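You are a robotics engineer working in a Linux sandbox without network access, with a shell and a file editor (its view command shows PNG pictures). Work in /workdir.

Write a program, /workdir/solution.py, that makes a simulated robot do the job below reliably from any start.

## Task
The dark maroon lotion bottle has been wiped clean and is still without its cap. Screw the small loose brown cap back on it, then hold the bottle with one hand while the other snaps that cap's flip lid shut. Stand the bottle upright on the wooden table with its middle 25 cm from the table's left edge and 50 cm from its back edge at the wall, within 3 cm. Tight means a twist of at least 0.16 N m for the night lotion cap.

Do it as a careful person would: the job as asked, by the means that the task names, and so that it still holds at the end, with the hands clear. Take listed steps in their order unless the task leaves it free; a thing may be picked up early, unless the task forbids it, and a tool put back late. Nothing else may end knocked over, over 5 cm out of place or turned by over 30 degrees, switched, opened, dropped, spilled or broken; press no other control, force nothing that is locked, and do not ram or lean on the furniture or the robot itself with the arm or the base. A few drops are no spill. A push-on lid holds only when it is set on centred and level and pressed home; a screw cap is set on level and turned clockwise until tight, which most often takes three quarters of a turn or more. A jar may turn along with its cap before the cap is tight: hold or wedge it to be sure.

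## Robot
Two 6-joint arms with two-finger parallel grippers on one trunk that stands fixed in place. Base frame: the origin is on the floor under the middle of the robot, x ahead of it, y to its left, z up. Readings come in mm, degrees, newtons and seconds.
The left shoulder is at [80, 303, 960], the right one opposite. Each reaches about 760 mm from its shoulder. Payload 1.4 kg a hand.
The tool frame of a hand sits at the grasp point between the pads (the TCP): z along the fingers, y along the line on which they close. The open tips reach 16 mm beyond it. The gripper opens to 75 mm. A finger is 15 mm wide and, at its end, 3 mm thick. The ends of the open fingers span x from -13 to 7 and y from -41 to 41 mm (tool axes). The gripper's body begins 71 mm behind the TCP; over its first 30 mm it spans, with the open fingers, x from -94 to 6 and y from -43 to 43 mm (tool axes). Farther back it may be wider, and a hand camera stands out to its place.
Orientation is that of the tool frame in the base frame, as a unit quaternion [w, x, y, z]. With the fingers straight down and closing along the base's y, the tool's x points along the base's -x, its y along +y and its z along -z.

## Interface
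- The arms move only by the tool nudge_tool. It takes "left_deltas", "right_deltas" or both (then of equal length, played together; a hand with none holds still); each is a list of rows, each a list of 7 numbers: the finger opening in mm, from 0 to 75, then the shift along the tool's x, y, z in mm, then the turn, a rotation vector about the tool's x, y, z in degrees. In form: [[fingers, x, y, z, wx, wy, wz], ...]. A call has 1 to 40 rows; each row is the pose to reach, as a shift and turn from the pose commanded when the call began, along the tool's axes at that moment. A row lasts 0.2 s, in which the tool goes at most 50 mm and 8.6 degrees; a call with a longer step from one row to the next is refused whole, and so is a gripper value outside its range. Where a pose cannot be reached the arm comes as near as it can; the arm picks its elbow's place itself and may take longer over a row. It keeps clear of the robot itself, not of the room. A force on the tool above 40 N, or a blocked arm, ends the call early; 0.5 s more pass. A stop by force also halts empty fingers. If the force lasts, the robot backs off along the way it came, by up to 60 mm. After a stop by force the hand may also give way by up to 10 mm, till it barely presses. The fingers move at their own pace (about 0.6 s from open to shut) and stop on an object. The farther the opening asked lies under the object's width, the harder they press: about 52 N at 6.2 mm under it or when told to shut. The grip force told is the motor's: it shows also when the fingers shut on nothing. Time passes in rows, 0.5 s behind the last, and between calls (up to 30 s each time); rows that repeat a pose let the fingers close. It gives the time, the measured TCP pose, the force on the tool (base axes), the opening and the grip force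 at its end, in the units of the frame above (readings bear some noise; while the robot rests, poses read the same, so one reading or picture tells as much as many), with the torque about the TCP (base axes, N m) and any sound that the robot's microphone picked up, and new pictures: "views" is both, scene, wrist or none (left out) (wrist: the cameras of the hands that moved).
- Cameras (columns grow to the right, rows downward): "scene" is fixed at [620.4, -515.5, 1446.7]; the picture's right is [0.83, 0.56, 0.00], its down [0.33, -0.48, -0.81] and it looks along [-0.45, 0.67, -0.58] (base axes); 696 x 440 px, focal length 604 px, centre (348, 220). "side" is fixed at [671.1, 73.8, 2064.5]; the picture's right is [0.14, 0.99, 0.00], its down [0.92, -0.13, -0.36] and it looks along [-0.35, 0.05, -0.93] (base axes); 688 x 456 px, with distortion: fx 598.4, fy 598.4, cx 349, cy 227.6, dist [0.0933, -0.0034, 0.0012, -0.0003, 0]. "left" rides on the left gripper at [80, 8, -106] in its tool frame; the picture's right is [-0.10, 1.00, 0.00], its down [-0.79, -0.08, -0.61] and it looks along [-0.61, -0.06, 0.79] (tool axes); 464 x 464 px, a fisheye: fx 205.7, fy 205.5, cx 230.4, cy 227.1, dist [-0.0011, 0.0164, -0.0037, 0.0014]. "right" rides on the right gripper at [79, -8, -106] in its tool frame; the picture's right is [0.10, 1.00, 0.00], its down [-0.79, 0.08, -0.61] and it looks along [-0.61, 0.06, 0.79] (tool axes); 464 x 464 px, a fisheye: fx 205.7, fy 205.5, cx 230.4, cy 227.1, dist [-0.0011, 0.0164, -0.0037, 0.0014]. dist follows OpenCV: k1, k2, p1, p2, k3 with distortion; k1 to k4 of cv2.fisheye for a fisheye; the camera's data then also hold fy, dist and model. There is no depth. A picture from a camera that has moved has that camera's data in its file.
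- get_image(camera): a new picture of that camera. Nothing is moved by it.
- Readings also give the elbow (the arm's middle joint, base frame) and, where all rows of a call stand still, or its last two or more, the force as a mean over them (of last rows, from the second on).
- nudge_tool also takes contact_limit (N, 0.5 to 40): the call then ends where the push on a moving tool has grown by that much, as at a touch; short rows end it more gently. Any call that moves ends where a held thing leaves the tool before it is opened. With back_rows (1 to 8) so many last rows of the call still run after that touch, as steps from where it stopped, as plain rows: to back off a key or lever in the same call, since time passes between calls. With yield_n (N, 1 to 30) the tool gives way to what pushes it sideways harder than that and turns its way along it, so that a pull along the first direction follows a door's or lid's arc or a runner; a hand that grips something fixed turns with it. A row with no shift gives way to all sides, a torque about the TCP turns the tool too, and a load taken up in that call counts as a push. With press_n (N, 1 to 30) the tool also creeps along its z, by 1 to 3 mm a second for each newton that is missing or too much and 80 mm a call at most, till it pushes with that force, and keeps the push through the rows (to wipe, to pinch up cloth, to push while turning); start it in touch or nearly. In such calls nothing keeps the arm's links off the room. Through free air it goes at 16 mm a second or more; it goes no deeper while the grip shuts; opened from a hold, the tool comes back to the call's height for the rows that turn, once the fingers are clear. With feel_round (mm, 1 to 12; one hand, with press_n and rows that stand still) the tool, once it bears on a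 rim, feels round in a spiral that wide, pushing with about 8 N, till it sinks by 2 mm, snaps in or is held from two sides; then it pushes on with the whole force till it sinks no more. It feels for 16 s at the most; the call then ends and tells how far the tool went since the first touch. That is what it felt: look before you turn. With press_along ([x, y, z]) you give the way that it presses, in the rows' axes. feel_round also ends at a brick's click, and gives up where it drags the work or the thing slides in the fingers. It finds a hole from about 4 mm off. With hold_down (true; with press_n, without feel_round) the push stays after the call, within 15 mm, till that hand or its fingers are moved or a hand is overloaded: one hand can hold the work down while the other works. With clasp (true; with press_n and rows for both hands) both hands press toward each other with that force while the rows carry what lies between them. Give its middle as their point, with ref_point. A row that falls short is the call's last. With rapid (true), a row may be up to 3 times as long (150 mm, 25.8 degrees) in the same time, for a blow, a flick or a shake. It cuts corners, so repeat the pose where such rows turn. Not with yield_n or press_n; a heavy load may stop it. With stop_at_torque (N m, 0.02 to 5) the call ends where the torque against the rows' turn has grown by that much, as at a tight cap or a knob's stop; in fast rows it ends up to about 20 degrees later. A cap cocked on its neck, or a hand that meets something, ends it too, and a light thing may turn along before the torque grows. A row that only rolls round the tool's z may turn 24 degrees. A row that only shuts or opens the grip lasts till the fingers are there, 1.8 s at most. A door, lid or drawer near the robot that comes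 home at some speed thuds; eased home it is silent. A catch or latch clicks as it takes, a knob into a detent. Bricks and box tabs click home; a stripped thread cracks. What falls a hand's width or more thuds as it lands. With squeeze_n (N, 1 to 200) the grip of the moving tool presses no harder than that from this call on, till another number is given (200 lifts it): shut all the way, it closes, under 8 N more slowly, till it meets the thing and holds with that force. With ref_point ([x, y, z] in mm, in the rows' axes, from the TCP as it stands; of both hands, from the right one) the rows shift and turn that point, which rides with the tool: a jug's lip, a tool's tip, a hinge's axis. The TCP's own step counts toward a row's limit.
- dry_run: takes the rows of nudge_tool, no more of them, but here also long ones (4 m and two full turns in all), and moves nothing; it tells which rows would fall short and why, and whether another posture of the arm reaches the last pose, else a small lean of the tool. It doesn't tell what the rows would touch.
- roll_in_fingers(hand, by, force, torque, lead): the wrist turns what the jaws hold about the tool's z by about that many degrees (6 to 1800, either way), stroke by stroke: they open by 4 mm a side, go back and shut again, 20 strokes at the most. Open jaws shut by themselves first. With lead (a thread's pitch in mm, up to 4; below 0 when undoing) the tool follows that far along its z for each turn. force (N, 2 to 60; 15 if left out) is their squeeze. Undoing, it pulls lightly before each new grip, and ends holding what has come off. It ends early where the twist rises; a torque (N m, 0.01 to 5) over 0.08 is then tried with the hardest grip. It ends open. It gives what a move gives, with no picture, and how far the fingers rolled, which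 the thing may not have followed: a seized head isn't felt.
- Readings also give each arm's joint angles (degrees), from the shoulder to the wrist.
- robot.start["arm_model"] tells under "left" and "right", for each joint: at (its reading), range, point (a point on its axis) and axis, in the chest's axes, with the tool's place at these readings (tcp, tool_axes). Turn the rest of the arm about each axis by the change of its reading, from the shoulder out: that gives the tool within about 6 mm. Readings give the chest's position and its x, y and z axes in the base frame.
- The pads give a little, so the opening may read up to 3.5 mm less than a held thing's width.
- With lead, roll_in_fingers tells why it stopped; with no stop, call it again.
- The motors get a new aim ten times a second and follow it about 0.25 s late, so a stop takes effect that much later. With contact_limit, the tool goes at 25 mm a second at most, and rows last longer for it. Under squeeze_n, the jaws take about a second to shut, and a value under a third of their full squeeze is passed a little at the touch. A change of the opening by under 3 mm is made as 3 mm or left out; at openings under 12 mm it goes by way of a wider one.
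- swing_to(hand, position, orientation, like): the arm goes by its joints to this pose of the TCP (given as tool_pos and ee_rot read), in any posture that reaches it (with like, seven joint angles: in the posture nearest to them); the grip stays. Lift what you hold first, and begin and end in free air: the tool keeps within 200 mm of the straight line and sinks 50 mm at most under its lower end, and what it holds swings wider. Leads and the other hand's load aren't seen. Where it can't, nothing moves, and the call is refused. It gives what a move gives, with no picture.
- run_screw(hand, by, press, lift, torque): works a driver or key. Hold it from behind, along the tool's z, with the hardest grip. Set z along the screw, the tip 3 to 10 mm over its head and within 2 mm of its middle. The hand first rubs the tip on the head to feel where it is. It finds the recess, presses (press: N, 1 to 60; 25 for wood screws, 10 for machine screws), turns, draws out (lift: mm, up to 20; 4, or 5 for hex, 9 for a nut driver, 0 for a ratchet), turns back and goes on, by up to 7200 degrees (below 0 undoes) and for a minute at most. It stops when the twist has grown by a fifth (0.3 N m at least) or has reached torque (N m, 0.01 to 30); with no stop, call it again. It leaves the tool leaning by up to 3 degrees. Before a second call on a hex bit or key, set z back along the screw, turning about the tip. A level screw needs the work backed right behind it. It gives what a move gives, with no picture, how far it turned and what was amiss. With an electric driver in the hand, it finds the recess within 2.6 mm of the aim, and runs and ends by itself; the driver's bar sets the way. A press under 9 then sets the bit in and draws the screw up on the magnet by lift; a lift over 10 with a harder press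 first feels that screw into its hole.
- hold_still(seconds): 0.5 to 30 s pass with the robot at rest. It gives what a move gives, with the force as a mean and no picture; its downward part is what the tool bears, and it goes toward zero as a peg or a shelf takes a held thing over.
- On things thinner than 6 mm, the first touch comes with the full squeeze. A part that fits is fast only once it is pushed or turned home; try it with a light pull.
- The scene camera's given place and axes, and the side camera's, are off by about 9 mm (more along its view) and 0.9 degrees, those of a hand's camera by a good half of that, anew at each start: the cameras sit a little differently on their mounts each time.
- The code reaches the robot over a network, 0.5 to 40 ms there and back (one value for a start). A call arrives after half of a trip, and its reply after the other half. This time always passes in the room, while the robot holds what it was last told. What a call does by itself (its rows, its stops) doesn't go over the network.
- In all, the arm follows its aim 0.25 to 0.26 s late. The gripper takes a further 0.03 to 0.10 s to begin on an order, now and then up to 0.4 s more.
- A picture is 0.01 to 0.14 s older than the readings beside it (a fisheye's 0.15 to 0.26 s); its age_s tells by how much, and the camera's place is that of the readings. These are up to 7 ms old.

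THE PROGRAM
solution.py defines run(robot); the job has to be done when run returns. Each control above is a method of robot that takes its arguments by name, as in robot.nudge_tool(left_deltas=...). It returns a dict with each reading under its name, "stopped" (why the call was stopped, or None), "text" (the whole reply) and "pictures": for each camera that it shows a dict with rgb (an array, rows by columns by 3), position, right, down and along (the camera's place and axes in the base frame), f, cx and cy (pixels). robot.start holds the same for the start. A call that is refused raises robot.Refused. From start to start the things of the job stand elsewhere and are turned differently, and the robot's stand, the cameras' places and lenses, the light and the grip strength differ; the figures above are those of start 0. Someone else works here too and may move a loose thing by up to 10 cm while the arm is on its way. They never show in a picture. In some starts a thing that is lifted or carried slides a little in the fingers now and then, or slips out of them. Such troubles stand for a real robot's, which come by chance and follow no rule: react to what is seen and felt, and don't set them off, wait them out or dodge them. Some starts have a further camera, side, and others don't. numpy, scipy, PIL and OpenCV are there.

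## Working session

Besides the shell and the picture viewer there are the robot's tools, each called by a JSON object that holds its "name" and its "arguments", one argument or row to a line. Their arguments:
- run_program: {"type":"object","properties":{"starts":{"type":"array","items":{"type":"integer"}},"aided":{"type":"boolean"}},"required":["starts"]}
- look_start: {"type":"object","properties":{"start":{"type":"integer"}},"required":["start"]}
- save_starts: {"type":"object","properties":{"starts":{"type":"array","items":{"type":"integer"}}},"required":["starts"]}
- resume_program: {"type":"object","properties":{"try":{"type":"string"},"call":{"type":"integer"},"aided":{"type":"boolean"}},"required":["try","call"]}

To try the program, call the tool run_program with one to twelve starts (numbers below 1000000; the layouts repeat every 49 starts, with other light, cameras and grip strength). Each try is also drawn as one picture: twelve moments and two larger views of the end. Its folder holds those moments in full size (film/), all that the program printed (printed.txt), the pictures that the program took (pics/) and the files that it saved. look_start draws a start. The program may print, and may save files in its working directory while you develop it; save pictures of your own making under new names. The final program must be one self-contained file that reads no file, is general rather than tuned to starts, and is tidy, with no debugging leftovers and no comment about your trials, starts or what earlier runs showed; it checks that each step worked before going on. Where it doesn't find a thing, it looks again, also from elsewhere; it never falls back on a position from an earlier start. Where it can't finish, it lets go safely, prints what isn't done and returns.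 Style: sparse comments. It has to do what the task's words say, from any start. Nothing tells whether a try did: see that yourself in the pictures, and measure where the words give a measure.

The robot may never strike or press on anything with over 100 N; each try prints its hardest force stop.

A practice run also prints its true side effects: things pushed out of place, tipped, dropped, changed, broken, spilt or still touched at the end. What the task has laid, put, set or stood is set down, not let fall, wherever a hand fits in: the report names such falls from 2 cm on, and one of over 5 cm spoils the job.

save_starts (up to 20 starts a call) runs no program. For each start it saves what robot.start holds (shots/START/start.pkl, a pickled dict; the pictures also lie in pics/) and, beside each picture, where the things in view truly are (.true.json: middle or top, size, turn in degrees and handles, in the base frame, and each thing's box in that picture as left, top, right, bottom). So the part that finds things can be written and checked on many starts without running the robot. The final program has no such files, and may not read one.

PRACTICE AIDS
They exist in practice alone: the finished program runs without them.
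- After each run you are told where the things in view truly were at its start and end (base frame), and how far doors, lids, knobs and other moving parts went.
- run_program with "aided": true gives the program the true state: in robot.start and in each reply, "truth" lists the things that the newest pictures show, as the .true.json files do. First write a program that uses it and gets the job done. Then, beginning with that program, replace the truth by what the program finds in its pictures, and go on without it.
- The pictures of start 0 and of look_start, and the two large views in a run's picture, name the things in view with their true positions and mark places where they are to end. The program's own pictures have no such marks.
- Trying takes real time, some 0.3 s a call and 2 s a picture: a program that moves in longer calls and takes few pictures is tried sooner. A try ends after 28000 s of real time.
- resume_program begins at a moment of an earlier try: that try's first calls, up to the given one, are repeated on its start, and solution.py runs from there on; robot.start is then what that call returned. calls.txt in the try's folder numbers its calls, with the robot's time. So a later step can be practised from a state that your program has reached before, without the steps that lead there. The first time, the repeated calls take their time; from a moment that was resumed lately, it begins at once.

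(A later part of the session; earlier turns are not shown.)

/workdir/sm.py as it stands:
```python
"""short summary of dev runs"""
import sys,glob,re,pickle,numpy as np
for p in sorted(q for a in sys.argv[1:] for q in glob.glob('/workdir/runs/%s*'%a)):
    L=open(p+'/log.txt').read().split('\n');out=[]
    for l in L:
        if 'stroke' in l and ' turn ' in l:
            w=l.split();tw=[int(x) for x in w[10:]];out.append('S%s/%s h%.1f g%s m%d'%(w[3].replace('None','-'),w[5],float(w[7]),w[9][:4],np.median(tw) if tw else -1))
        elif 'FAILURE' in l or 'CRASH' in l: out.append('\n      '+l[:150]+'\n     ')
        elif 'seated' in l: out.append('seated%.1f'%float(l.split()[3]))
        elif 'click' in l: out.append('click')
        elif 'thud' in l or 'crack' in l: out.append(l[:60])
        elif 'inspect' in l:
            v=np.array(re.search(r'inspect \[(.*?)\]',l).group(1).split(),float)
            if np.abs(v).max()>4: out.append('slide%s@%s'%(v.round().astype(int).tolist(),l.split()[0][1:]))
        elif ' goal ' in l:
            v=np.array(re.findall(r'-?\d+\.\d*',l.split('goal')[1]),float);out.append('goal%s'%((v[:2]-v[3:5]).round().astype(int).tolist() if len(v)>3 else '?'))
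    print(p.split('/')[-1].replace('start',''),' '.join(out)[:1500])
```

```bash
cd /workdir && cat src/k_plan.py src/l_hands.py src/z_run.py
```

```text
# ---------------------------------------------------------------- planning

Grasp = namedtuple('Grasp', 'pose cost width opening hover')
Place = namedtuple('Place', 'pose cost')
CAP_WIDTH, NECK_WIDTH, BOTTLE_THIN, BOTTLE_WIDE = 29.4, 20, 34.5, 55
LIFT = 20


def cap_grasp(azimuth, pitch, camera_up=False):
    pose = hand_pose((0, 0, 0), azimuth, pitch, camera_up) @ frame((0, 0, -9))
    pose = raised(pose, 3.5 - carry(pose, gripper_parts(0)[0])[:, 2].min())
    cost = .3 * (90 - pitch + abs(wrap(azimuth, 180))) + 5 * camera_up + 5 * (abs(azimuth) > 90)
    return Grasp(pose, cost, CAP_WIDTH, 50, 70)


def cap_grasps():
    """Those in which the fingers miss the open lid."""
    fingers = [spatial.ConvexHull(part).equations for part in gripper_parts(31)[:4]]
    lid = np.vstack(CAP.parts[2:])
    grasps = [cap_grasp(azimuth, pitch, camera_up) for azimuth in range(-165, 181, 15)
              for pitch, camera_up in ((90, False), (80, False), (70, False), (60, False), (52, False),
                                       (75, True), (62, True), (53, True))]
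    return [grasp for grasp in grasps
            if all((carry(inverse(grasp.pose), lid) @ faces[:, :3].T + faces[:, 3]).max(1).min() > .5 for faces in fingers)]


CAP_GRASPS, SCREW_GRASP = cap_grasps(), cap_grasp(0, 90)
BOTTLE_GRASPS = [Grasp(hand_pose((0, 0, 96), azimuth, pitch, camera_up), abs(pitch - 70) / 8 + 25 * wide,
                       BOTTLE_WIDE if wide else BOTTLE_THIN, 75, 85)
                 for azimuth, wide in ((0, False), (180, False), (90, True), (-90, True))
                 for pitch in (90, 75, 60, 45, 32, 20) for camera_up in (False, True)[:1 + (pitch > 30)]]
NECK_GRASPS = [Grasp(hand_pose((0, 0, 132), azimuth, pitch) @ frame((0, 0, -7)), 45, NECK_WIDTH, 60, 50)
               for azimuth in range(0, 360, 20) for pitch in (45, 12)]
HOLD_GRASPS = [Grasp(hand_pose(76 * UP - 4 * heading(azimuth), azimuth, 21, True), 0, BOTTLE_THIN, 75, 100)
               for azimuth in (0, 180)]


class Planner:
    """Finds grasps and ways that the arms can reach and that touch nothing."""

    def __init__(self, rig, room, things):
        self.rig, self.room, self.things = rig, room, things
        self.caution = 1

    def leniently(self, plan, *arguments):
        """With the usual margins if that works, else with smaller ones."""
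        try:
            for self.caution in 1, 0, -.4:
                found = plan(*arguments)
                if found:
                    return found
            return None
        finally:
            self.caution = 1

    def surroundings(self, arm, *handled):
        other = self.rig.other(arm)
        things = [thing.solid.balls(thing.pose) for thing in self.things if thing not in handled and thing.pose is not None]
        return np.vstack([other.bulk(other.q, other.grip), *things])

    def free(self, body, others):
        centres, radii = body[:, :3], body[:, 3]
        near = others[(np.abs(others[:, :3] - centres.mean(0)) < np.ptp(centres, axis=0) + 100).all(1)]
        gap = (spatial.distance.cdist(centres, near[:, :3]) - radii[:, None] - near[:, 3]).min(initial=99)
        return min(gap, (self.room.gaps(centres) - radii).min()) > 6 + 10 * self.caution

    def posture(self, arm, tool, opening, others):
        """Joint angles for this pose of the hand, if it is within reach and free."""
        rough = arm.joints(tool)
        q = None if rough is None or arm.slack(rough) < -7 else arm.solve(tool, 1 + 3 * self.caution)
        return q if q is not None and self.free(arm.balls(q, opening), others) else None

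    def path(self, arm, tools, opening, others):
        path = []
        for tool in tools:
            q = self.posture(arm, tool, opening, others)
            if q is None or path and np.abs(q - path[-1]).max() > 25:
                return None
            path.append(q)
        return path

    def can_stand(self, arm, grasp, pose, others):
        """Whether the hand can come down on a thing at this pose, or rise from it."""
        return all(self.posture(arm, raised(pose @ grasp.pose, share * grasp.hover), grasp.opening, others) is not None
                   for share in (0, 1, .5))

    def route(self, arm, goal, others):
        """A free way through the air to these joint angles."""
        for height in (TRAVEL_HEIGHT, TRAVEL_HEIGHT + 70):
            path = self.rig.route(arm, goal, height)
            if all(self.free(arm.balls(q, 55), others) for q in path[1:-1]):
                return path
        return None

    def way(self, arm, thing, held, start, end, others):
        """Joint angles that carry the thing low over the table; held is the hand's pose in the thing's frame."""
        shift, yaw = end[:3, 3] - start[:3, 3], azimuth_of(start[:3, 0])
        turn = wrap(azimuth_of(end[:3, 0]) - yaw)
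        aside = np.cross(UP, shift) / (np.linalg.norm(shift) + 1)
        for turn in [turn] + [turn - 360 * np.sign(turn)] * int(abs(turn) > 130):
            for lift, bow in ((LIFT, 0), (LIFT, 60), (LIFT, -60), (70, 0), (LIFT, 130), (LIFT, -130), (155, 0)):
                count = int(max((np.linalg.norm(shift) + 2 * abs(bow)) / 20, abs(turn) / 6)) + 1
                poses = [raised(start, height) for height in np.arange(lift - 20, 0, -20)[::-1]]
                poses += [upright(start[:3, 3] + share * shift + lift * UP + aside * bow * np.sin(share * np.pi),
                                  yaw + share * turn) for share in np.arange(count + 1) / count]
                poses += [raised(end, height) for height in np.arange(lift - 25, 14, -25)]
                if not all(self.free(thing.solid.balls(pose), others) for pose in poses[1:]):
                    continue
                path = self.path(arm, [pose @ held for pose in poses], 35, others)
                if path:
                    return path
        return None

    def choose(self, thing, arms, grasps, places):
        """The cheapest (arm, grasp, place) that works; with no places, the thing is only to be taken."""
        others = {arm: self.surroundings(arm, thing) for arm in arms}
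        takes = [(arm, grasp) for arm in arms for grasp in grasps if self.can_stand(arm, grasp, thing.pose, others[arm])]
        options = [(grasp.cost + place.cost, k, place.pose) for k, (_, grasp) in enumerate(takes)
                   for place in places or [Place(None, 0)]]
        reachable, blocked = {}, np.zeros(len(takes))
        for _, k, end in sorted(options, key=lambda option: option[0]):
            arm, grasp = takes[k]
            if blocked[k] > 3 or end is not None and not self.can_stand(arm, grasp, end, others[arm]):
                continue
            if k not in reachable:
                hover = arm.solve(raised(thing.pose @ grasp.pose, grasp.hover))
                reachable[k] = self.route(arm, hover, others[arm]) is not None
            if reachable[k] and (end is None or self.way(arm, thing, grasp.pose, thing.pose, end, others[arm])):
                return arm, grasp, end
            blocked[k] += 1
        return None


# ---------------------------------------------------------------- looking for things, taking and placing them

PARK = {'left': hand_pose((280, 400, 975), 0, 90), 'right': hand_pose((280, -400, 975), 0, 90)}
LOOKOUTS = {hand: [hand_pose((300, side * 140, 955), -side * 80, 90), hand_pose((400, side * 90, 945), side * 40, 85),
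                   hand_pose((560, side * 160, 985), 8 - side * 8, 45)] for hand, side in zip(HANDS, (1, -1))}
NEARBY = [5, 5, 0, 0, 0, 6]
SLIDES = [(0, (.4, .3, .4, .2, .3, .5)), (0, (2, .5, 2, .7, 3, 2))] + [(drop, (6, .5, 6, 1, 8, 3)) for drop in (0, 10, 22)]
Load = namedtuple('Load', 'thing held grasp origin')


class Hands:
    """Finds, takes, carries and sets down the bottle and the cap."""

    def __init__(self, robot):
        self.rig = Rig(robot)
        self.left, self.right = self.rig.left, self.rig.right
        self.eyes = Eyes(self.rig)
        self.bottle = Thing('bottle', BOTTLE, maroon, 180, .4)
        self.cap = Thing('cap', CAP, brown, 360, .3)
        self.things, self.loads, self.rounds = [self.bottle, self.cap], {}, 0
        self.planner = self.room = self.goal = self.region = None

    def lookouts(self, arm):
        """Pictures from above the table; each round takes them from somewhat different places."""
        turn = (0, 20, -20)[self.rounds % 3]
        for pose in LOOKOUTS[arm.name]:
            try:
                self.go(arm, turned(shifted(pose, (-abs(turn), turn, 0)), pose[:3, 3], turn * UP), 75)
            except Failure:
                continue
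            yield self.look(arm)

    def survey(self):
        """Look over the table from all sides, map its grain, and find the things and the goal."""
        views = []
        for arm in self.left, self.right:
            self.park(arm)
            views.append(self.look(arm))
        views += [self.eyes.take(name) for name in self.eyes.fixed]
        for arm in self.left, self.right:
            views += self.lookouts(arm)
            self.park(arm)
        self.rounds += 1
        self.eyes.make_map(views)
        self.region = ndimage.binary_dilation(self.eyes.coarse.weight > 0, iterations=12)
        for thing in self.things:
            if not self.spot(thing, self.eyes.keys):
                self.find(thing)
        self.goal = find_goal(self.eyes.keys, self.eyes.fine)
        self.room = Room(self.eyes.keys, self.things)
        self.planner = Planner(self.rig, self.room, self.things)

    def look(self, arm):
        self.rig.settle()
        return self.eyes.look(arm.name) if self.eyes.keys else self.eyes.take(arm.name)

    def go(self, arm, pose, opening=None, checked=True):
        """Through the air, above all that stands on the table."""
        q, path = arm.solve(pose, -3), None
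        if q is None:
            raise Failure('the %s hand cannot reach its aim' % arm.name)
        if self.planner:
            path = self.planner.leniently(self.planner.route, arm, q, self.planner.surroundings(arm))
            if path is None and checked:
                raise Failure('the %s hand has no free way' % arm.name)
        self.rig.follow(arm, path or self.rig.route(arm, q, TRAVEL_HEIGHT + 70 * bool(self.planner)), opening=opening)
        if self.rig.astray(arm):
            with suppress(Failure):
                self.rig.swing(arm, q)

    def rise(self, arm):
        """Straight up toward the travelling height, as far as the arm reaches."""
        for height in np.arange(TRAVEL_HEIGHT - arm.lowest(arm.q), 5, -15):
            if arm.solve(raised(arm.pose(), height)) is not None:
                return self.rig.line(arm, raised(arm.pose(), height), pace=15)

    def park(self, arm):
        if np.abs(difference(arm.pose(), PARK[arm.name])).max() > 40:
            self.go(arm, PARK[arm.name], 75, checked=False)

    def track(self, thing, views):
        """Whether these views show the thing about where it was."""
        pose, score = (None, 0) if thing.pose is None else thing.match(views, thing.pose, NEARBY)
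        if score > .9:
            thing.pose = pose
        return score > .9

    def spot(self, thing, views):
        """Whether these views show the thing anywhere on the table."""
        others = [part for other in self.things if other is not thing and other.pose is not None
                  for part in other.solid.at(other.pose)]
        pose, score = thing.search([view.without(others) for view in views], self.region)
        if score >= 1:
            thing.pose = pose
        return score >= 1

    def find(self, thing):
        """Look for the thing with every camera that is free."""
        views, thing.pose = self.eyes.overviews(), None
        self.rounds += 1
        for arm in self.left, self.right:
            if arm not in self.loads:
                for view in self.lookouts(arm):
                    views.append(view)
                    if self.spot(thing, views):
                        return self.park(arm)
                self.park(arm)
        raise Failure('the %s was not found standing on the table' % thing.name)

    def recheck(self, arm, thing):
        """See that the thing is still where the hand is going."""
        view, before = self.look(arm), thing.pose
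        if not (self.track(thing, [view]) or self.spot(thing, [view] + self.eyes.overviews())):
            thing.pose = None
            raise Failure('the %s is no longer in sight' % thing.name)
        turn = wrap(thing.yaw - azimuth_of(before[:3, 0]), thing.symmetry)
        thing.pose = upright(thing.place, azimuth_of(before[:3, 0]) + turn)
        if np.linalg.norm(thing.place - before[:3, 3]) > 20 or abs(turn) > 15:
            raise Failure('the %s has moved' % thing.name)
        return view

    def glance(self, view, thing):
        """Notice if a thing that the hand is to keep clear of has been moved."""
        before = thing.pose
        if (thing.showing([view], before) and not self.track(thing, [view])
                and self.spot(thing, [view] + self.eyes.overviews()) and np.linalg.norm(thing.place - before[:3, 3]) > 20):
            raise Failure('the %s has moved' % thing.name)
        thing.pose = before

    def come_down(self, arm, target, height, pace, **options):
        """Sideways first, then straight down to this height over the target."""
        above = raised(target, max(arm.pose()[2, 3] - target[2, 3], height))
        aside = np.abs(difference(above, arm.pose())).max() > 3
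        self.rig.line(arm, *[above] * int(aside), raised(target, height), pace=pace, **options)

    def take(self, arm, thing, grasp):
        self.go(arm, raised(thing.pose @ grasp.pose, grasp.hover), grasp.opening)
        view = self.recheck(arm, thing)
        for other in self.things:
            if other is not thing and not self.loads:
                self.glance(view, other)
        self.close_in(arm, thing, grasp)

    def close_in(self, arm, thing, grasp):
        for height, pace in (grasp.hover * .4, 15), (0, 8):
            self.come_down(arm, thing.pose @ grasp.pose, height, pace)
            self.recheck(arm, thing)
        aim = thing.pose @ grasp.pose
        for _ in range(2):
            miss = difference(thing.pose @ grasp.pose, arm.pose())
            if np.abs(miss / (2.5, 2.5, 2.5, 2, 2, 3)).max() < 1:
                break
            aim = displaced(aim, miss)
            self.rig.line(arm, raised(aim, 14), aim, pace=7)
            self.recheck(arm, thing)
        width = self.rig.jaws(arm, 0)
        if abs(width / grasp.width - 1) > .1:
            raise Failure('the fingers did not close well on the %s' % thing.name)
        lying = inverse(arm.pose()) @ thing.pose
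        middle = carry(lying, (0, 0, grasp.pose[2, 3]))
        self.loads[arm] = Load(thing, inverse(shifted(lying, (0, -middle[1], 0))), grasp, thing.pose)
        self.inspect(arm, [(0, (1.5, .7, 1, .5, .7, 3))])

    def holds(self, arm):
        return arm in self.loads and arm.grip > self.loads[arm].grasp.width - 7

    def inspect(self, arm, slides=SLIDES):
        """See how the load lies in the fingers; returns the hand's pose in the load's frame."""
        thing, held = self.loads[arm][:2]
        self.rig.settle()
        if not self.holds(arm):
            raise Failure('the %s has slipped out' % thing.name)
        view, best = self.eyes.take(arm.name), -1
        view.pose, view.free = arm.mount, view.unmasked
        for drop, spread in slides:
            lying = inverse(raised(held, drop))
            slide, quality, _ = fit([view], thing.solid.placed(lying), np.eye(4), np.array(spread, float))
            merit = quality * thing.covered([view], slide @ lying) ** 2
            if quality > thing.least and merit > 1.1 * best:
                self.loads[arm], best = self.loads[arm]._replace(held=inverse(slide @ lying)), merit
        thing.pose = arm.pose() @ inverse(self.loads[arm].held)
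        return self.loads[arm].held

    def bring(self, arm, end):
        """Carry the load low over the table and stand it at this pose, still held."""
        thing, held = self.loads[arm][:2]
        start, others = upright([*thing.place[:2], TABLE], thing.yaw), self.planner.surroundings(arm, thing)
        path = self.planner.leniently(self.planner.way, arm, thing, held, start, end, others)
        if path is None:
            raise Failure('there is no way for the %s' % thing.name)
        self.rig.line(arm, raised(arm.pose(), 12), pace=6, laden=thing is self.bottle)
        self.rig.follow(arm, path, laden=thing is self.bottle)
        self.look(arm)
        self.inspect(arm)
        self.set_down(arm, end)

    def set_down(self, arm, end):
        thing, held = self.loads[arm][:2]
        self.come_down(arm, end @ held, 5, 10, laden=thing is self.bottle)
        self.rig.line(arm, raised(end @ held, -2), pace=4)
        thing.pose = upright([*(arm.pose() @ inverse(held))[:2, 3], TABLE], azimuth_of(end[:3, 0]))

    def let_go(self, arm):
        """Open the fingers and rise straight up."""
        thing, _, grasp, _ = self.loads.pop(arm)
        self.rig.jaws(arm, grasp.opening)
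        self.rig.line(arm, raised(arm.pose(), grasp.hover), pace=15)
        self.recheck(arm, thing)

    def move(self, thing, arms, grasps, places, keep=False):
        """Take the thing to the best of the places; tells whether there was a way."""
        plan = self.planner.choose(thing, arms, grasps, places)
        if plan:
            arm, grasp, end = plan
            self.take(arm, thing, grasp)
            self.bring(arm, end)
            if not keep:
                self.let_go(arm)
                self.park(arm)
        return plan is not None

    def withdraw(self, arm):
        """Stand down what the hand still holds, open it and take it out of the way."""
        if self.holds(arm):
            thing, held = self.loads[arm][:2]
            below = arm.pose() @ inverse(held)
            for end in (upright([*below[:2, 3], TABLE], azimuth_of(below[:3, 0])),
                        raised(below, TABLE - carry(below, thing.solid.corners)[:, 2].min())):
                with suppress(Failure):
                    self.set_down(arm, end)
                    break
        elif arm in self.loads:
            self.loads[arm].thing.pose = None
        opening = self.loads.pop(arm).grasp.opening if arm in self.loads else max(arm.grip + 20, 55)
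        with suppress(Failure):
            if arm.grip < 70:
                self.rig.jaws(arm, min(opening, 75))
            self.rise(arm)
        self.park(arm)


def run(robot):
    job = Job(robot)
    steps = [(job.survey, 'finding the bottle, its cap and the edges of the table'),
             (job.choose_work_place, 'finding a place to work'),
             (job.screw_cap, 'screwing the cap on'),
             (job.shut_lid, 'snapping the lid shut'),
             (job.carry_to_goal, 'standing the bottle in its place')]
    while steps and job.attempt(steps[0][0]):
        steps.pop(0)
    job.clear_hands(keep_hold=False)
    print('Not done: ' + '; '.join(name for _, name in steps) if steps else 'Done.')
```

```bash
cd /workdir && cat src/h_eyes.py src/i_things.py src/j_room.py src/dev.py p4.py
```

```text
# ---------------------------------------------------------------- cameras

GOOD_MATCH = .3
MAP_DOUBT = np.diag([.4, .4, .4, .08, .08, .08]) ** 2


class Eyes:
    """Takes pictures and finds where the cameras truly were."""

    def __init__(self, rig):
        self.rig = rig
        self.fixed = {name: None for name in rig.robot.start['pictures'] if name not in HANDS}
        self.colours, self.keys, self.mounts = {}, [], {hand: [] for hand in HANDS}
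        self.coarse, self.fine = Mosaic(4), Mosaic(2)

    def take(self, name):
        view = View(name, self.rig.robot.get_image(camera=name)['pictures'][name])
        own = self.rig.arms.get(name)
        if own:
            if not self.keys:
                self.find_mount(own, view)
            view.q, view.pose = own.q, own.camera(own.q)
            view.hide([carry(own.pose(), part) for part in gripper_parts(own.grip)[:-1]])
        elif self.fixed[name] is not None:
            view.pose = self.fixed[name]
        view.unmasked = view.free.copy()
        view.hide(STAND_FRONT)
        for arm in self.rig.arms.values():
            if arm is not own and self.keys:
                view.hide(arm.parts(arm.q, arm.grip))
        self.colours[name] = view.read_colours(self.colours.get(name, (.53, .75)))
        return view

    def find_mount(self, arm, view):
        """Where the camera truly sits on its hand, from where it sees the fingertips."""
        view.pose, view.contrasts = inverse(arm.read) @ view.given, [blur(view.rgb[..., 1].astype(np.float32), .9)]
        tool, quality, _ = fit([view], Fingertips(arm.grip), np.eye(4), np.array([5, 5, 6, .4, .4, .4]))
        if quality > .48:
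            self.mounts[arm.name].append(difference(tool, np.eye(4)))
            arm.mount = inverse(displaced(np.eye(4), np.median(self.mounts[arm.name], 0))) @ view.pose

    def look(self, name):
        """A picture whose pose is matched to the map; a hand's picture also teaches its arm."""
        view, arm = self.take(name), self.rig.arms.get(name)
        if arm:
            expected, doubt = view.pose, arm.doubt(arm.q) + MAP_DOUBT
            if np.sqrt(np.diag(doubt))[3:].max() > .6:
                self.locate(view, doubt)
            else:
                self.coarse.align(view, expected, doubt, 3, 350)
            view.match, information = self.fine.align(view, expected, 4 * doubt, 6, 350)
            error, noise = difference(view.pose, expected), np.linalg.inv(information + 1e-4 * np.eye(6)) + MAP_DOUBT
            view.odd = error @ np.linalg.solve(doubt + noise, error)
            if view.match > GOOD_MATCH and view.odd < 150 * view.match:
                arm.learn(arm.q, view.pose, noise)
            view.pose = arm.camera(arm.q)
        return view

    def overviews(self):
        return [self.take(name) for name, pose in self.fixed.items() if pose is not None]

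    def joint_doubt(self, views):
        doubt = np.diag(np.tile(FIXED_CAMERA_ERROR ** 2, len(views)))
        for hand, arm in self.rig.arms.items():
            own = [k for k, view in enumerate(views) if view.name == hand]
            if own:
                known = [(views[k].q, arm.sources(views[k].q)[1]) for k in own]
                rows = (6 * np.array(own)[:, None] + np.arange(6)).ravel()
                doubt[np.ix_(rows, rows)] = arm.covariance(known, known)
        return doubt

    def locate(self, view, doubt):
        """Match a view to the map, with a search as wide as its pose is in doubt."""
        expected, spread = view.pose, np.sqrt(np.diag(doubt))
        for widen in (0, 1):
            view.pose = expected
            axes = [np.arange(-int(2.2 * s / step + .5 + widen), int(2.2 * s / step + .5 + widen) + 1) * step
                    for s, step in zip(spread[3:], (4, 4, 2.5))]
            self.coarse.search(view, box(*axes), 40 + 25 * spread[3:].max() + 30 * widen)
            self.coarse.align(view, expected, 4 * doubt, 4, 200)
            agreement, _ = self.coarse.align(view, expected, 4 * doubt, 6)
            if agreement > GOOD_MATCH + .1:
                return agreement
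        view.pose = expected
        return 0

    def teach(self):
        for arm in self.rig.arms.values():
            arm.samples = []
        for view in self.keys:
            if view.q is None:
                self.fixed[view.name] = view.pose
            else:
                self.rig.arms[view.name].learn(view.q, view.pose, MAP_DOUBT)

    def make_map(self, views):
        """Join the views one by one, the one that overlaps most first, then settle them all together."""
        def overlap(view):
            window, _, weight = self.coarse.flatten(view)
            return (weight * (np.minimum(self.coarse.weight[window], 1) if self.keys else 1)).sum()

        views, self.keys = list(views), []
        while views:
            view = max([v for v in views if v.q is None and not self.keys] or views, key=overlap)
            views.remove(view)
            doubt = np.diag(FIXED_CAMERA_ERROR ** 2)
            if view.q is not None:
                arm = self.rig.arms[view.name]
                view.given, view.pose, doubt = arm.sources(view.q)[0], arm.camera(view.q), arm.doubt(view.q)
            loose = np.diag([6, 6, 4, .5, .5, .5]) ** 2
            view.match = self.locate(view, doubt + loose) if self.keys else 1
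            if view.match:
                self.keys.append(view)
                self.coarse.adjust(self.keys, self.joint_doubt(self.keys), 3)
                self.teach()
        self.fine.adjust(self.keys, self.joint_doubt(self.keys), 6)
        self.coarse.build(self.keys)
        self.teach()


# ---------------------------------------------------------------- the bottle and its cap

def ring(length, width, height, squareness=2, count=28):
    angles = np.arange(count) * 2 * np.pi / count
    circle = np.column_stack([np.cos(angles), np.sin(angles)])
    circle /= np.linalg.norm(circle, squareness, axis=1, keepdims=True)
    return np.column_stack([circle * (length, width), np.full(count, height)])


def disc(radius, foot, top):
    return np.vstack([ring(radius, radius, foot), ring(radius, radius, top)])


@lru_cache(None)
def cap_solid(lid_angle):
    """The cap stands on its origin, with the lid's hinge toward x."""
    swing = turned(np.eye(4), (14.3, 0, 19), (0, lid_angle, 0))
    lid = [carry(swing, part) for part in (disc(13.8, 19.8, 24.3), box((-15, -10), (-6.7, 6.7), (22.3, 24.3)))]
    core = [ring(8, 8, 6, count=6), ring(8, 8, 14, count=6), carry(swing, box((-4.5, 4.5), (-6, 0, 6), (22,)))]
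    return Solid(disc(14.4, 0, 17.8), box((13, 18), (-3, 3), (17, 20)), *lid, core=np.vstack(core),
                 face=ring(14.2, 14.2, 17.8) if lid_angle > 60 else None)


NECK_TOP, CAP_SEAT, LID_OPEN = 130, 121.5, 100
BODY = np.vstack([ring(23.7, 14.3, 0, 2.55), ring(27.3, 16.6, 8, 2.55), ring(27.3, 16.6, 106, 2.55),
                  ring(21.3, 15.8, 116, 2.55), ring(13.8, 12.9, 121, 2.3)])
BODY_CORE = np.vstack([box((-10, 10), (-5, 5), (40, 70, 95, 112)), box((-19, 19), (-5, 5), (60, 85, 105))])
BOTTLE = Solid(BODY, disc(10, 115, NECK_TOP), core=BODY_CORE)
CAPPED_BOTTLE = Solid(BODY, disc(14.4, CAP_SEAT, CAP_SEAT + 24.3), core=BODY_CORE)
CAP = cap_solid(LID_OPEN)


def maroon(view):
    return ramp(view.tint, -.17, -.27) * ramp(view.brightness, .9, .6) - .5 * view.wood * ramp(view.tint, -.06, -.03)


def brown(view):
    return ramp(view.tint, -.04, -.085) * ramp(view.tint, -.26, -.17) - view.wood * ramp(view.tint, -.05, -.025)


def maroon_or_brown(view):
    return np.maximum(maroon(view), .5 * brown(view))


class Thing:
    """A loose thing: what it looks like, and where it was last seen."""

    def __init__(self, name, solid, colour, symmetry, least):
        self.name, self.solid, self.colour = name, solid, colour
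        self.symmetry, self.least = symmetry, least
        self.pose = None

    @property
    def place(self):
        return self.pose[:3, 3]

    @property
    def yaw(self):
        return azimuth_of(self.pose[:3, 0])

    def evidence(self, view):
        if self.colour not in view.memo:
            view.memo[self.colour] = (self.colour(view) * (1 - view.glare)).astype(np.float32)
        return view.memo[self.colour] * view.free

    def showing(self, views, pose):
        """The nearest of the views that have this pose in sight."""
        core = carry(pose, self.solid.core)
        views = [view for view in views if sample(view.free, view.project(core)).mean() > .4]
        return sorted(views, key=lambda view: np.linalg.norm(view.position - pose[:3, 3]) / view.focal[0])[:5]

    def match(self, views, expected, spread, scales=(1, .6, .35, .2)):
        """The pose near the expected one, and a score from its outline and colour that passes 1 where it is real."""
        views = self.showing(views, expected)
        if not views:
            return expected, 0.
        pose, quality, _ = fit(views, self.solid, expected, np.array(spread, float), scales)
        pixels = [view.project(carry(pose, self.solid.core)) for view in views]
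        colour = sum(sample(self.evidence(view), px).sum() for view, px in zip(views, pixels))
        colour /= sum(sample(view.free * (1 - .85 * view.glare), px).sum() for view, px in zip(views, pixels)) + 1
        return pose, quality / self.least * ramp(colour, 0, .45)

    def covered(self, views, pose):
        """How much of the thing's colour lies within its outline at this pose."""
        parts = self.solid.at(pose)
        return max(sum(self.evidence(view)[view.without(parts).free < view.free].sum() for view in views), 0)

    def votes(self, views, places, points):
        """How well these points of the thing fall on its colour at each place; a larger image counts for more."""
        return sum((sample(self.evidence(view), view.project(places[:, None] + points)).mean(1)
                    * (1 + 200 / np.linalg.norm(places - view.position, axis=1)) for view in views), 0 * places[:, 0])

    def best_near(self, views, place):
        """Try each turn at the place that suits it best."""
        views, found = self.showing(views, upright(place, 0)), []
        near = place + box(range(-48, 49, 6), range(-48, 49, 6), (0,))
        for yaw in range(0, self.symmetry, 30):
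            votes = self.votes(views, near, carry(upright((0, 0, 0), yaw), self.solid.points[::2]))
            found.append(self.match(views, upright(near[votes.argmax()], yaw), [5, 5, 0, 0, 0, 12], (1, .4)))
        return max(found, key=lambda item: item[1] * self.covered(views, item[0]))[0]

    def search(self, views, region, pitch=4):
        """The best upright pose anywhere on the region (a mask of the table's grid), and its score."""
        grid, votes = table_grid(pitch), np.full(region.shape, -1.)
        heights = np.percentile(self.solid.core[:, 2], [10, 30, 50, 70 if self.symmetry < 360 else 60])
        votes[region] = self.votes(views, grid[region], heights[:, None] * UP)
        votes = ndimage.gaussian_filter(np.maximum(votes, -1), 1.2)
        peaks = (votes == ndimage.maximum_filter(votes, 9)) & (votes > max(.3, .3 * votes.max()))
        best = None, 0.
        for place in grid[peaks][np.argsort(-votes[peaks])[:5]]:
            pose, score = self.match(views, self.best_near(views, place), [4, 4, 0, 0, 0, 10])
            shown = max(sample(view.free, view.project(carry(pose, self.solid.points))).mean() for view in views)
            best = max(best, (pose, score * ramp(shown, .4, .8)), key=lambda found: found[1])
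            if best[1] > 1.3:
                break
        return best


# ---------------------------------------------------------------- the table and what stands on it

FROM_LEFT_EDGE, FROM_BACK_EDGE = 250, 500


def wood_share(views, points, outward=None):
    """How surely each point of the table's plane shows wood; nan where no picture tells."""
    total, weight = np.zeros((2, *points.shape[:-1]))
    for view in views:
        pixels = view.project(points)
        trust = (sample(view.free, pixels) > .99) / (2 + view.footprint(points)) ** 2
        if outward is not None:
            trust *= (points - view.position) @ outward > -.15 * (view.position[2] - TABLE)
        total += sample(view.wood, pixels) * trust
        weight += trust
    return np.where(weight > 2e-3, total / (weight + 1e-12), np.nan)


def largest_patch(mask):
    labels = ndimage.label(ndimage.binary_opening(mask, iterations=2))[0]
    return labels == 1 + np.bincount(labels.ravel(), minlength=2)[1:].argmax()


def table_edge(views, azimuth, stretch):
    """The straight edge that faces about this way: its outward normal and its distance from the origin."""
    outward, along = heading(azimuth), heading(azimuth + 90)
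    runs, reaches = np.arange(*stretch, 8.), np.arange(-700, 1500, 3.)
    share = wood_share(views, runs[:, None, None] * along + reaches[:, None] * outward + TABLE * UP, outward)
    wood = largest_patch(share > .5)
    last = np.minimum(len(reaches) - 1 - wood[:, ::-1].argmax(1), len(reaches) - 5)
    ends = wood.any(1) & (share[np.arange(len(runs)), last + 4] < .35)
    runs, reaches = runs[ends], reaches[last[ends]]
    if len(runs) < 15:
        raise Failure('an edge of the table is not in sight')
    edge = runs[:, None] * along + reaches[:, None] * outward + TABLE * UP
    reaches = reaches + np.min([view.footprint(edge) for view in views if view.fisheye] or 0, axis=0).clip(0, 9) * .9
    slopes = np.tan(np.arange(-5, 5.1, .25) * RAD)
    offsets = reaches - slopes[:, None] * runs
    support = np.exp(-((offsets[:, :, None] - offsets[:, None]) / 7) ** 2).sum(-1)
    row, column = np.unravel_index(support.argmax(), support.shape)
    on = np.abs(offsets[row] - offsets[row, column]) < 12
    slope, offset = np.polyfit(runs[on], reaches[on], 1)
    return unit(outward - slope * along), offset / np.hypot(1, slope)


def find_goal(views, mosaic):
    """The grain runs along the table, and its back edge is the long one farther from the robot."""
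    slopes = mosaic.slopes[mosaic.weight > .3]
    across = np.r_[np.linalg.eigh(slopes.T @ slopes)[1][:, 1], 0]
    grid = table_grid(8)
    near, far = np.percentile(grid[largest_patch(wood_share(views, grid) > .5)] @ across, [1, 99])
    back = azimuth_of(across * np.sign(near + far))
    left, left_offset = table_edge(views, back + 90, (-1300, 400))
    back, back_offset = table_edge(views, back, (left_offset - 750, left_offset - 20))
    if abs(left @ back) > .07:
        raise Failure('the edges of the table were not made out')
    return np.r_[np.linalg.solve([left[:2], back[:2]], [left_offset - FROM_LEFT_EDGE, back_offset - FROM_BACK_EDGE]),
                 TABLE]


class Room:
    """What is in the way: the robot's stand, and every spot of the table that shows no bare wood."""

    PITCH, TOP = 8, TABLE + 150

    def __init__(self, views, things):
        grid, wood, seen = table_grid(self.PITCH), 0, 1e-3
        for view in views:
            for thing in things:
                view.hide(thing.solid.at(thing.pose))
            pixels = view.project(grid)
            free = sample(view.free, pixels) > .99
            wood, seen = wood + sample(view.wood, pixels) * free, seen + free
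        wood = wood / seen > .3
        for thing in things:
            wood |= np.linalg.norm(grid - thing.place, axis=-1) < 40
        table = np.zeros(wood.shape, np.uint8)
        cv2.fillConvexPoly(table, cv2.convexHull(cv2.findNonZero(largest_patch(wood).astype(np.uint8))), 1)
        taken = ndimage.binary_erosion(table, iterations=3, border_value=1) & ~wood & (grid[..., 0] > STAND[1, 0] + 30)
        taken = ndimage.binary_opening(taken, np.ones((2, 2)))
        self.bare = ndimage.distance_transform_edt(wood) * self.PITCH
        self.distance = ndimage.distance_transform_edt(~taken) * self.PITCH - 12

    def read(self, chart, points):
        cells = (np.atleast_2d(points)[:, :2] - MAP_CORNER) / self.PITCH
        return ndimage.map_coordinates(chart, cells.T[::-1], order=1, mode='nearest')

    def margin(self, place):
        """How far bare wood reaches round this place."""
        return self.read(self.bare, place)[0]

    def gaps(self, points):
        off_stand = np.linalg.norm(np.maximum(np.maximum(STAND[0] - points, points - STAND[1]), 0), axis=1)
        beside = np.maximum(self.read(self.distance, points), 0)
        return np.minimum(np.hypot(beside, np.maximum(points[:, 2] - self.TOP, 0)), off_stand)


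import pickle, sys, time as _time, traceback
np.set_printoptions(precision=1, suppress=True, linewidth=200)


class Spy:
    def __init__(s, robot, loud=False):
        s.r = robot; s.start = dict(robot.start); s.Refused = robot.Refused
        s.past = []
        if 'arm_model' not in robot.start or robot.start['t'] > 0:
            name, n = open('/workdir/replay.txt').read().split(); f = open('/workdir/runs/%s/calls.pkl' % name, 'rb')
            s.start = pickle.load(f)[2]; s.past = [pickle.load(f) for _ in range(int(n))]
        s.f = open('calls.pkl', 'wb'); pickle.dump(('start', {}, s.start), s.f); s.n = 0; s.loud = loud; s.t = 0
        s.truth = {}; s.keep(s.start); s.txt = open('log.txt', 'w')
    def keep(s, r):
        s.t = r.get('t', s.t)
        for t in r.get('truth') or []: s.truth[t['name']] = t
    def say(s, *a):
        print('[%d %.0f]' % (s.n, s.t), *['%.2f' % x if isinstance(x, (float, np.floating)) else x for x in a], file=s.txt, flush=True)
    def __getattr__(s, name):
        def call(**k):
            if s.n < len(s.past):
                assert s.past[s.n][0] == name, (s.n, name)
                r = s.past[s.n][2]
            else: r = getattr(s.r, name)(**k)
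            s.n += 1; s.keep(r)
            pickle.dump((name, k, dict(r)), s.f); s.f.flush()
            for l in r['text'].split('\n'):
                if l.strip() and not l.startswith(('left_', 'right_', 'chest', 't:')) and 'allow a turn' not in l and l != 'taken': s.say('   |', l[:300])
            return r
        return call


def instrument(spy):
    say = spy.say
    def yp(P): return 'none' if P is None else '(%.1f %.1f %.1f y%.0f t%.1f)' % (*P[:3, 3], azimuth_of(P[:3, 0]), np.degrees(np.arccos(min(P[2, 2], 1))))
    def tr(name):
        t = spy.truth.get('night lotion ' + name)
        return 'T-' if not t else 'T(%.0f %.0f %.0f y%.0f t%.0f)' % (*t['centre'][:2], t['foot_top_z'][0], wrap(t['yaw'] + 90 * (name == 'cap')), t['tilt'])
    def hook(cls, name, after=None, before=None):
        if not hasattr(cls, name): return
        f = getattr(cls, name)
        def g(self, *a, **k):
            if before: before(self, *a)
            try: r = f(self, *a, **k)
            except Failure as e:
                if not getattr(e, 'told', 0): say('FAILURE in', name, ':', e); e.told = 1
                raise
            if after: after(self, r, *a)
            return r
        setattr(cls, name, g)
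    def gname(g):
        z = g.pose[:3, 2]; up = g.pose[2, 0] > 1e-6
        return 'az%d p%d%s w%d' % (wrap(azimuth_of(g.pose[:3, 1]) + (90 if up else -90)), round(np.degrees(np.arcsin(-z[2]))), 'u' * int(up), g.width)
    hook(Eyes, 'make_map', lambda s, r, v: say('map', ' '.join('%s %.2f' % (x.name[:2], x.match) for x in v), [len(m) for m in s.mounts.values()]))
    def looked(s, v, name):
        if name in HANDS and (v.match < .45 or v.odd > 30): say('   look', name, v.match, 'odd', v.odd)
    hook(Eyes, 'look', looked)
    last = {}
    hook(Thing, 'match', lambda s, r, *a: last.update(score=r[1]))
    hook(Thing, 'search', lambda s, r, *a: (last.update(score=r[1]), say('   search', s.name, r[1])))
    hook(Hands, 'spot', lambda s, r, th, v: say('   spot', th.name, last.get('score'), yp(th.pose), tr(th.name)))
    hook(Hands, 'track', lambda s, r, th, v: say('   spot=', th.name, last.get('score'), yp(th.pose), tr(th.name)))
    def surveyed(s, r):
        tb = spy.truth.get('wooden table')
        say('goal', s.goal, tb and np.array(tb['top']) - 380 * heading(tb['yaw']) + 3 * heading(tb['yaw'] + 90))
    hook(Hands, 'survey', surveyed)
    hook(Hands, 'take', before=lambda s, a, th, g: say('take', a.name, th.name, gname(g)))
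    hook(Hands, 'close_in', lambda s, r, a, th, g: say('   grip', a.grip, 'vs plan', difference(s.loads[a][1], g.pose)))
    hook(Hands, 'inspect', lambda s, r, a, *x: say('   inspect', difference(r, last['held']), 'g', a.grip, yp(s.loads[a][0].pose), tr(s.loads[a][0].name)), lambda s, a, *x: last.update(held=s.loads[a][1]))
    hook(Hands, 'bring', before=lambda s, a, e: say('bring', a.name, yp(e)))
    for n in 'withdraw put_cap_back centre_cap let_go find recover ready_cap hold_bottle screw_cap shut_lid carry_to_goal regrip move_bottle_off go'.split():
        hook(Job, n, before=(lambda s, *a, n=n: say(n)) if n != 'go' else None)
    hook(Job, 'choose_work_place', lambda s, r: say('work', yp(s.work)))
    hook(Job, 'sight_neck', lambda s, r: say('   neck', last['score'], yp(s.bottle.pose), tr('bottle'), 'cap', yp(s.cap_pose()), tr('cap')))
    hook(Job, 'sight_cap', lambda s, r: say('   sight cap', last['score'], yp(s.cap.pose), tr('cap')))
    hook(Job, 'seat_cap', lambda s, r: say('seated', s.cap_height(), 'F', s.left.force, yp(s.cap_pose())))
    tw = []
    hook(Job, 'stroke', lambda s, r, *a: say('stroke', r, 'turn', s.turn, 'h', s.cap_height(), 'g', s.left.grip, *[round(100 * x) for x in s.twists[tw.pop():]]), lambda s, *a: tw.append(len(s.twists)))
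    return yp, tr


final_run = run


def run(robot):
    spy = Spy(robot); instrument(spy)
    try:
        final_run(spy)
    except Exception:
        spy.say('CRASH', traceback.format_exc()[-900:]); print('CRASH')
```

```bash
cd /workdir && cat t22.py rp.py t13.py; cat runs/025_start114/calls.txt | sed -n 80,118p | cut -c1-160
```

```text
import rp,pickle,sys,numpy as np
from collections import Counter
J=[]
class Stop(BaseException):pass
def hook(m,r):
    def rc(s): J.append((m,s));raise Stop()
    m.Job.ready_cap=rc
try: rp.replay('022_start132',hook)
except Stop: pass
m,j=J[0];P=j.planner;print(j.cap.place,j.cap.yaw,j.bottle.place)
for arm in (j.left,):
  others=P.surroundings(arm,j.cap);res=[]
  for g in m.CAP_GRASPS:
    worst=[]
    for share in (0,.5,1):
        tool=m.raised(j.cap.pose@g.pose,share*g.hover);q=arm.solve(tool,-30)
        if q is None: worst.append((-99,-99,0));continue
        b=arm.balls(q,g.opening);gaps=j.room.gaps(b[:,:3])-b[:,3]
        worst.append((arm.slack(q),gaps.min(),np.argmin(np.r_[q-arm.range[:,0],arm.range[:,1]-q])))
    w=np.array(worst);z=g.pose[:3,2];up=g.pose[2,0]>1e-6
    res.append((min(w[:,0].min()-1,(w[:,1].min()-6)/3),m.wrap(m.azimuth_of(g.pose[:3,1])+(90 if up else -90)),np.degrees(np.arcsin(-z[2])),int(up),w[:,0].round(1),w[:,1].round(1),w[:,2]))
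  for r in sorted(res,key=lambda r:-r[0])[:12]:print(*[np.round(x,1) for x in r])
print(arm.range)
"""offline replay of a logged run with the code it ran with; collects the views of Thing.match calls"""
import sys,pickle,os,glob,types,io
def replay(run,hook=None,code=None):
    src=open(code or '/workdir/runs/%s/solution.py'%run).read()
    m=types.ModuleType('sol');exec(src,m.__dict__)
    C=[];f=open('/workdir/runs/%s/calls.pkl'%run,'rb')
    while True:
        try:C.append(pickle.load(f))
        except EOFError:break
    class End(BaseException):pass
    class R:
        start=C[0][2];Refused=ValueError;n=0;truth={}
        def __getattr__(s,name):
            def call(**k):
                s.n+=1
                if s.n>=len(C) or C[s.n][0]!=name: raise End()
                for t in C[s.n][2].get('truth') or []: s.truth[t['name']]=t
                return C[s.n][2]
            return call
    r=R()
    if hook:hook(m,r)
    try:m.final_run(r)
    except End:pass
    return m,r,len(C)
def collect(run):
    out=[];keys=[];held_=[]
    def hook(m,r):
        def lean(v): return dict(name=v.name,rgb=v.rgb,pose=v.pose,free=v.free.astype('uint8'),focal=v.focal,centre=v.centre,fisheye=v.fisheye,dist=v.dist,usual=J[0].eyes.colours[v.name])
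        J=[]
        nm='track' if hasattr(m.Hands,'track') else 'spot';f=getattr(m.Hands,nm)
        def spot(s,thing,views):
            J[:]=[s]
            if len(views)==1 and thing.pose is not None: out.append((r.n,thing.name,thing.solid is m.CAPPED_BOTTLE,thing.pose,lean(views[0]),dict(r.truth)))
            return f(s,thing,views)
        setattr(m.Hands,nm,spot)
        fi=m.fit;ins=m.Hands.inspect
        def inspect(s,arm,*a):
            J[:]=[s];th,held=s.loads[arm][:2];got=[]
            def fit(views,*x): got.append(views[0]);return fi(views,*x)
            m.fit=fit
            try: res=ins(s,arm,*a)
            finally: m.fit=fi
            held_.append((r.n,th.name,th.solid is m.CAPPED_BOTTLE,held,res,lean(got[0]),arm.pose(),dict(r.truth),bool(a)));return res
        m.Hands.inspect=inspect
        g=m.Hands.survey
        def survey(s):
            J[:]=[s];h=m.Room
            def room(views,things): keys.extend([[lean(v) for v in views],[t.pose for t in things],dict(r.truth),s.goal]);return h(views,things)
            m.Room=room;g(s);m.Room=h
        m.Hands.survey=survey
    so=sys.stdout;sys.stdout=io.StringIO()
    m,r,n=replay(run,hook);sys.stdout=so
    pickle.dump(held_,open('/workdir/v/di_%s.pkl'%run,'wb'));pickle.dump((keys,out),open('/workdir/v/ds_%s.pkl'%run,'wb'));return run,r.n,n,len(out)
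if __name__=='__main__':
    import multiprocessing as mp
    runs=[os.path.basename(p) for a in sys.argv[1:] for p in sorted(glob.glob('/workdir/runs/%s*'%a))]
    with mp.Pool(2) as p:
        for x in p.imap(collect,runs):print(x,flush=True)
from lib import *
run,a,b,k=sys.argv[1],int(sys.argv[2]),int(sys.argv[3]),int(sys.argv[4])
t=Tape(run);g=Rig(t);np.set_printoptions(precision=2)
for i,(n,kw,r) in enumerate(t.C):
    if 'left_tool_pos' in r: g.take(r)
    if a<=i<=b and (i-a)%k==0 and 'left_tool_pos' in r:
        L,R=g.left,g.right
        print(i,n[:5],'t%.1f'%r['t'],'az%4.0f'%wrap(azimuth_of(L.read[:3,1])-90),L.read[:3,3].round(1),'F',L.force.round(0),'T',L.torque,'g%.1f'%L.grip,'| R',R.read[:3,3].round(1),'az%.1f'%azimuth_of(R.read[:3,2]),R.force.round(0),'%.2f'%R.torque[2])
80 112.7 s nudge_tool
81 114.6 s nudge_tool
82 115.6 s hold_still
83 115.6 s get_image
84 118.9 s nudge_tool
85 126.4 s nudge_tool
86 127.2 s swing_to
87 128.2 s hold_still
88 128.2 s get_image
89 130.0 s nudge_tool
90 131.0 s hold_still
91 131.0 s get_image
92 133.2 s nudge_tool
93 134.3 s hold_still
94 134.3 s get_image
95 135.4 s nudge_tool
96 137.5 s nudge_tool
97 138.5 s hold_still
98 138.5 s get_image
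99 139.5 s nudge_tool
100 141.2 s nudge_tool
101 143.4 s nudge_tool
102 144.4 s hold_still
103 144.4 s get_image
104 145.7 s nudge_tool
105 146.7 s hold_still
106 146.7 s get_image
107 148.6 s nudge_tool
108 149.7 s hold_still
109 149.7 s get_image
110 151.9 s nudge_tool
111 152.9 s hold_still
112 152.9 s get_image
113 155.0 s nudge_tool
114 162.0 s nudge_tool
```

```bash
cd /workdir && python3 sm.py 025 | cut -c1-220 | head -120
```

```text
025_114 goal[-4, -4] 
      [112 153] FAILURE in close_in : the right hand cannot reach its aim
      
      [114 162] FAILURE in go : the right hand cannot reach its aim
      
      [114 162] FAILURE in go : the right hand cannot reach its aim
      
      [114 162] FAILURE in go : the right hand cannot reach its aim
      
      [114 162] FAILURE in go : the right hand cannot reach its aim
      
      [114 162] FAILURE in go : the right hand cannot reach its aim
     
025_115 goal[4, 1] slide[-2, -1, 25, 6, 6, -3]@82 S-/52 h-6.1 g29.6 m9 seated-6.1 S-/182 h-6.2 g29.4 m8 S184/366 h-9.2 g29.3 m9 S4/370 h-9.0 g29.1 m49 click
025_116 goal[-6, -1] S-/52 h-5.5 g29.4 m7 seated-5.3 S-/182 h-6.2 g29.4 m9 S-/364 h-12.0 g29.1 m10 S14/378 h-10.4 g29.1 m35 click
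025_117 goal[-8, -3] slide[0, 0, 4, -1, -2, 1]@80 S-/52 h-6.6 g29.5 m10 seated-6.6 S-/182 h-6.5 g29.5 m9 S184/366 h-9.9 g29.0 m10 S4/370 h-11.2 g29.2 m47 click slide[5, 0, 19, -1, -1, 2]@274
025_118 goal[6, 2] S-/52 h-5.5 g29.5 m8 seated-5.3 S-/182 h-5.4 g29.5 m9 S-/366 h-9.8 g29.2 m9 S8/374 h-9.8 g29.2 m32 click
025_119 goal[-11, -2] slide[-1, 0, 15, 0, -1, -1]@121 S-/58 h-7.4 g29.6 m6 seated-7.5 S-/188 h-7.5 g29.6 m6 S176/364 h-11.7 g29.1 m10 S4/368 h-10.2 g29.0 m50 click
025_120 goal[2, 3] S-/52 h-6.3 g29.5 m7 seated-6.2 S-/182 h-5.9 g29.5 m7 S-/362 h-10.8 g29.2 m7 S6/368 h-10.7 g29.1 m37 click
025_121 goal[3, 2] slide[0, 0, 5, 0, 0, 0]@82 S-/52 h-6.3 g29.4 m6 seated-6.2 S-/182 h-5.8 g29.4 m6 S184/366 h-9.2 g29.1 m9 S4/370 h-9.9 g29.1 m44 click
025_132 goal[-9, 6] S-/58 h-5.4 g29.5 m8 seated-5.4 S-/188 h-5.7 g29.5 m8 S180/368 h-11.0 g29.1 m10 S4/372 h-11.1 g28.9 m47 click
025_99 goal[-11, 2] S-/52 h-5.8 g29.4 m8 seated-5.6 S-/182 h-5.6 g29.4 m7 S184/366 h-9.7 g28.9 m8 S4/370 h-11.2 g29.2 m45 click
```

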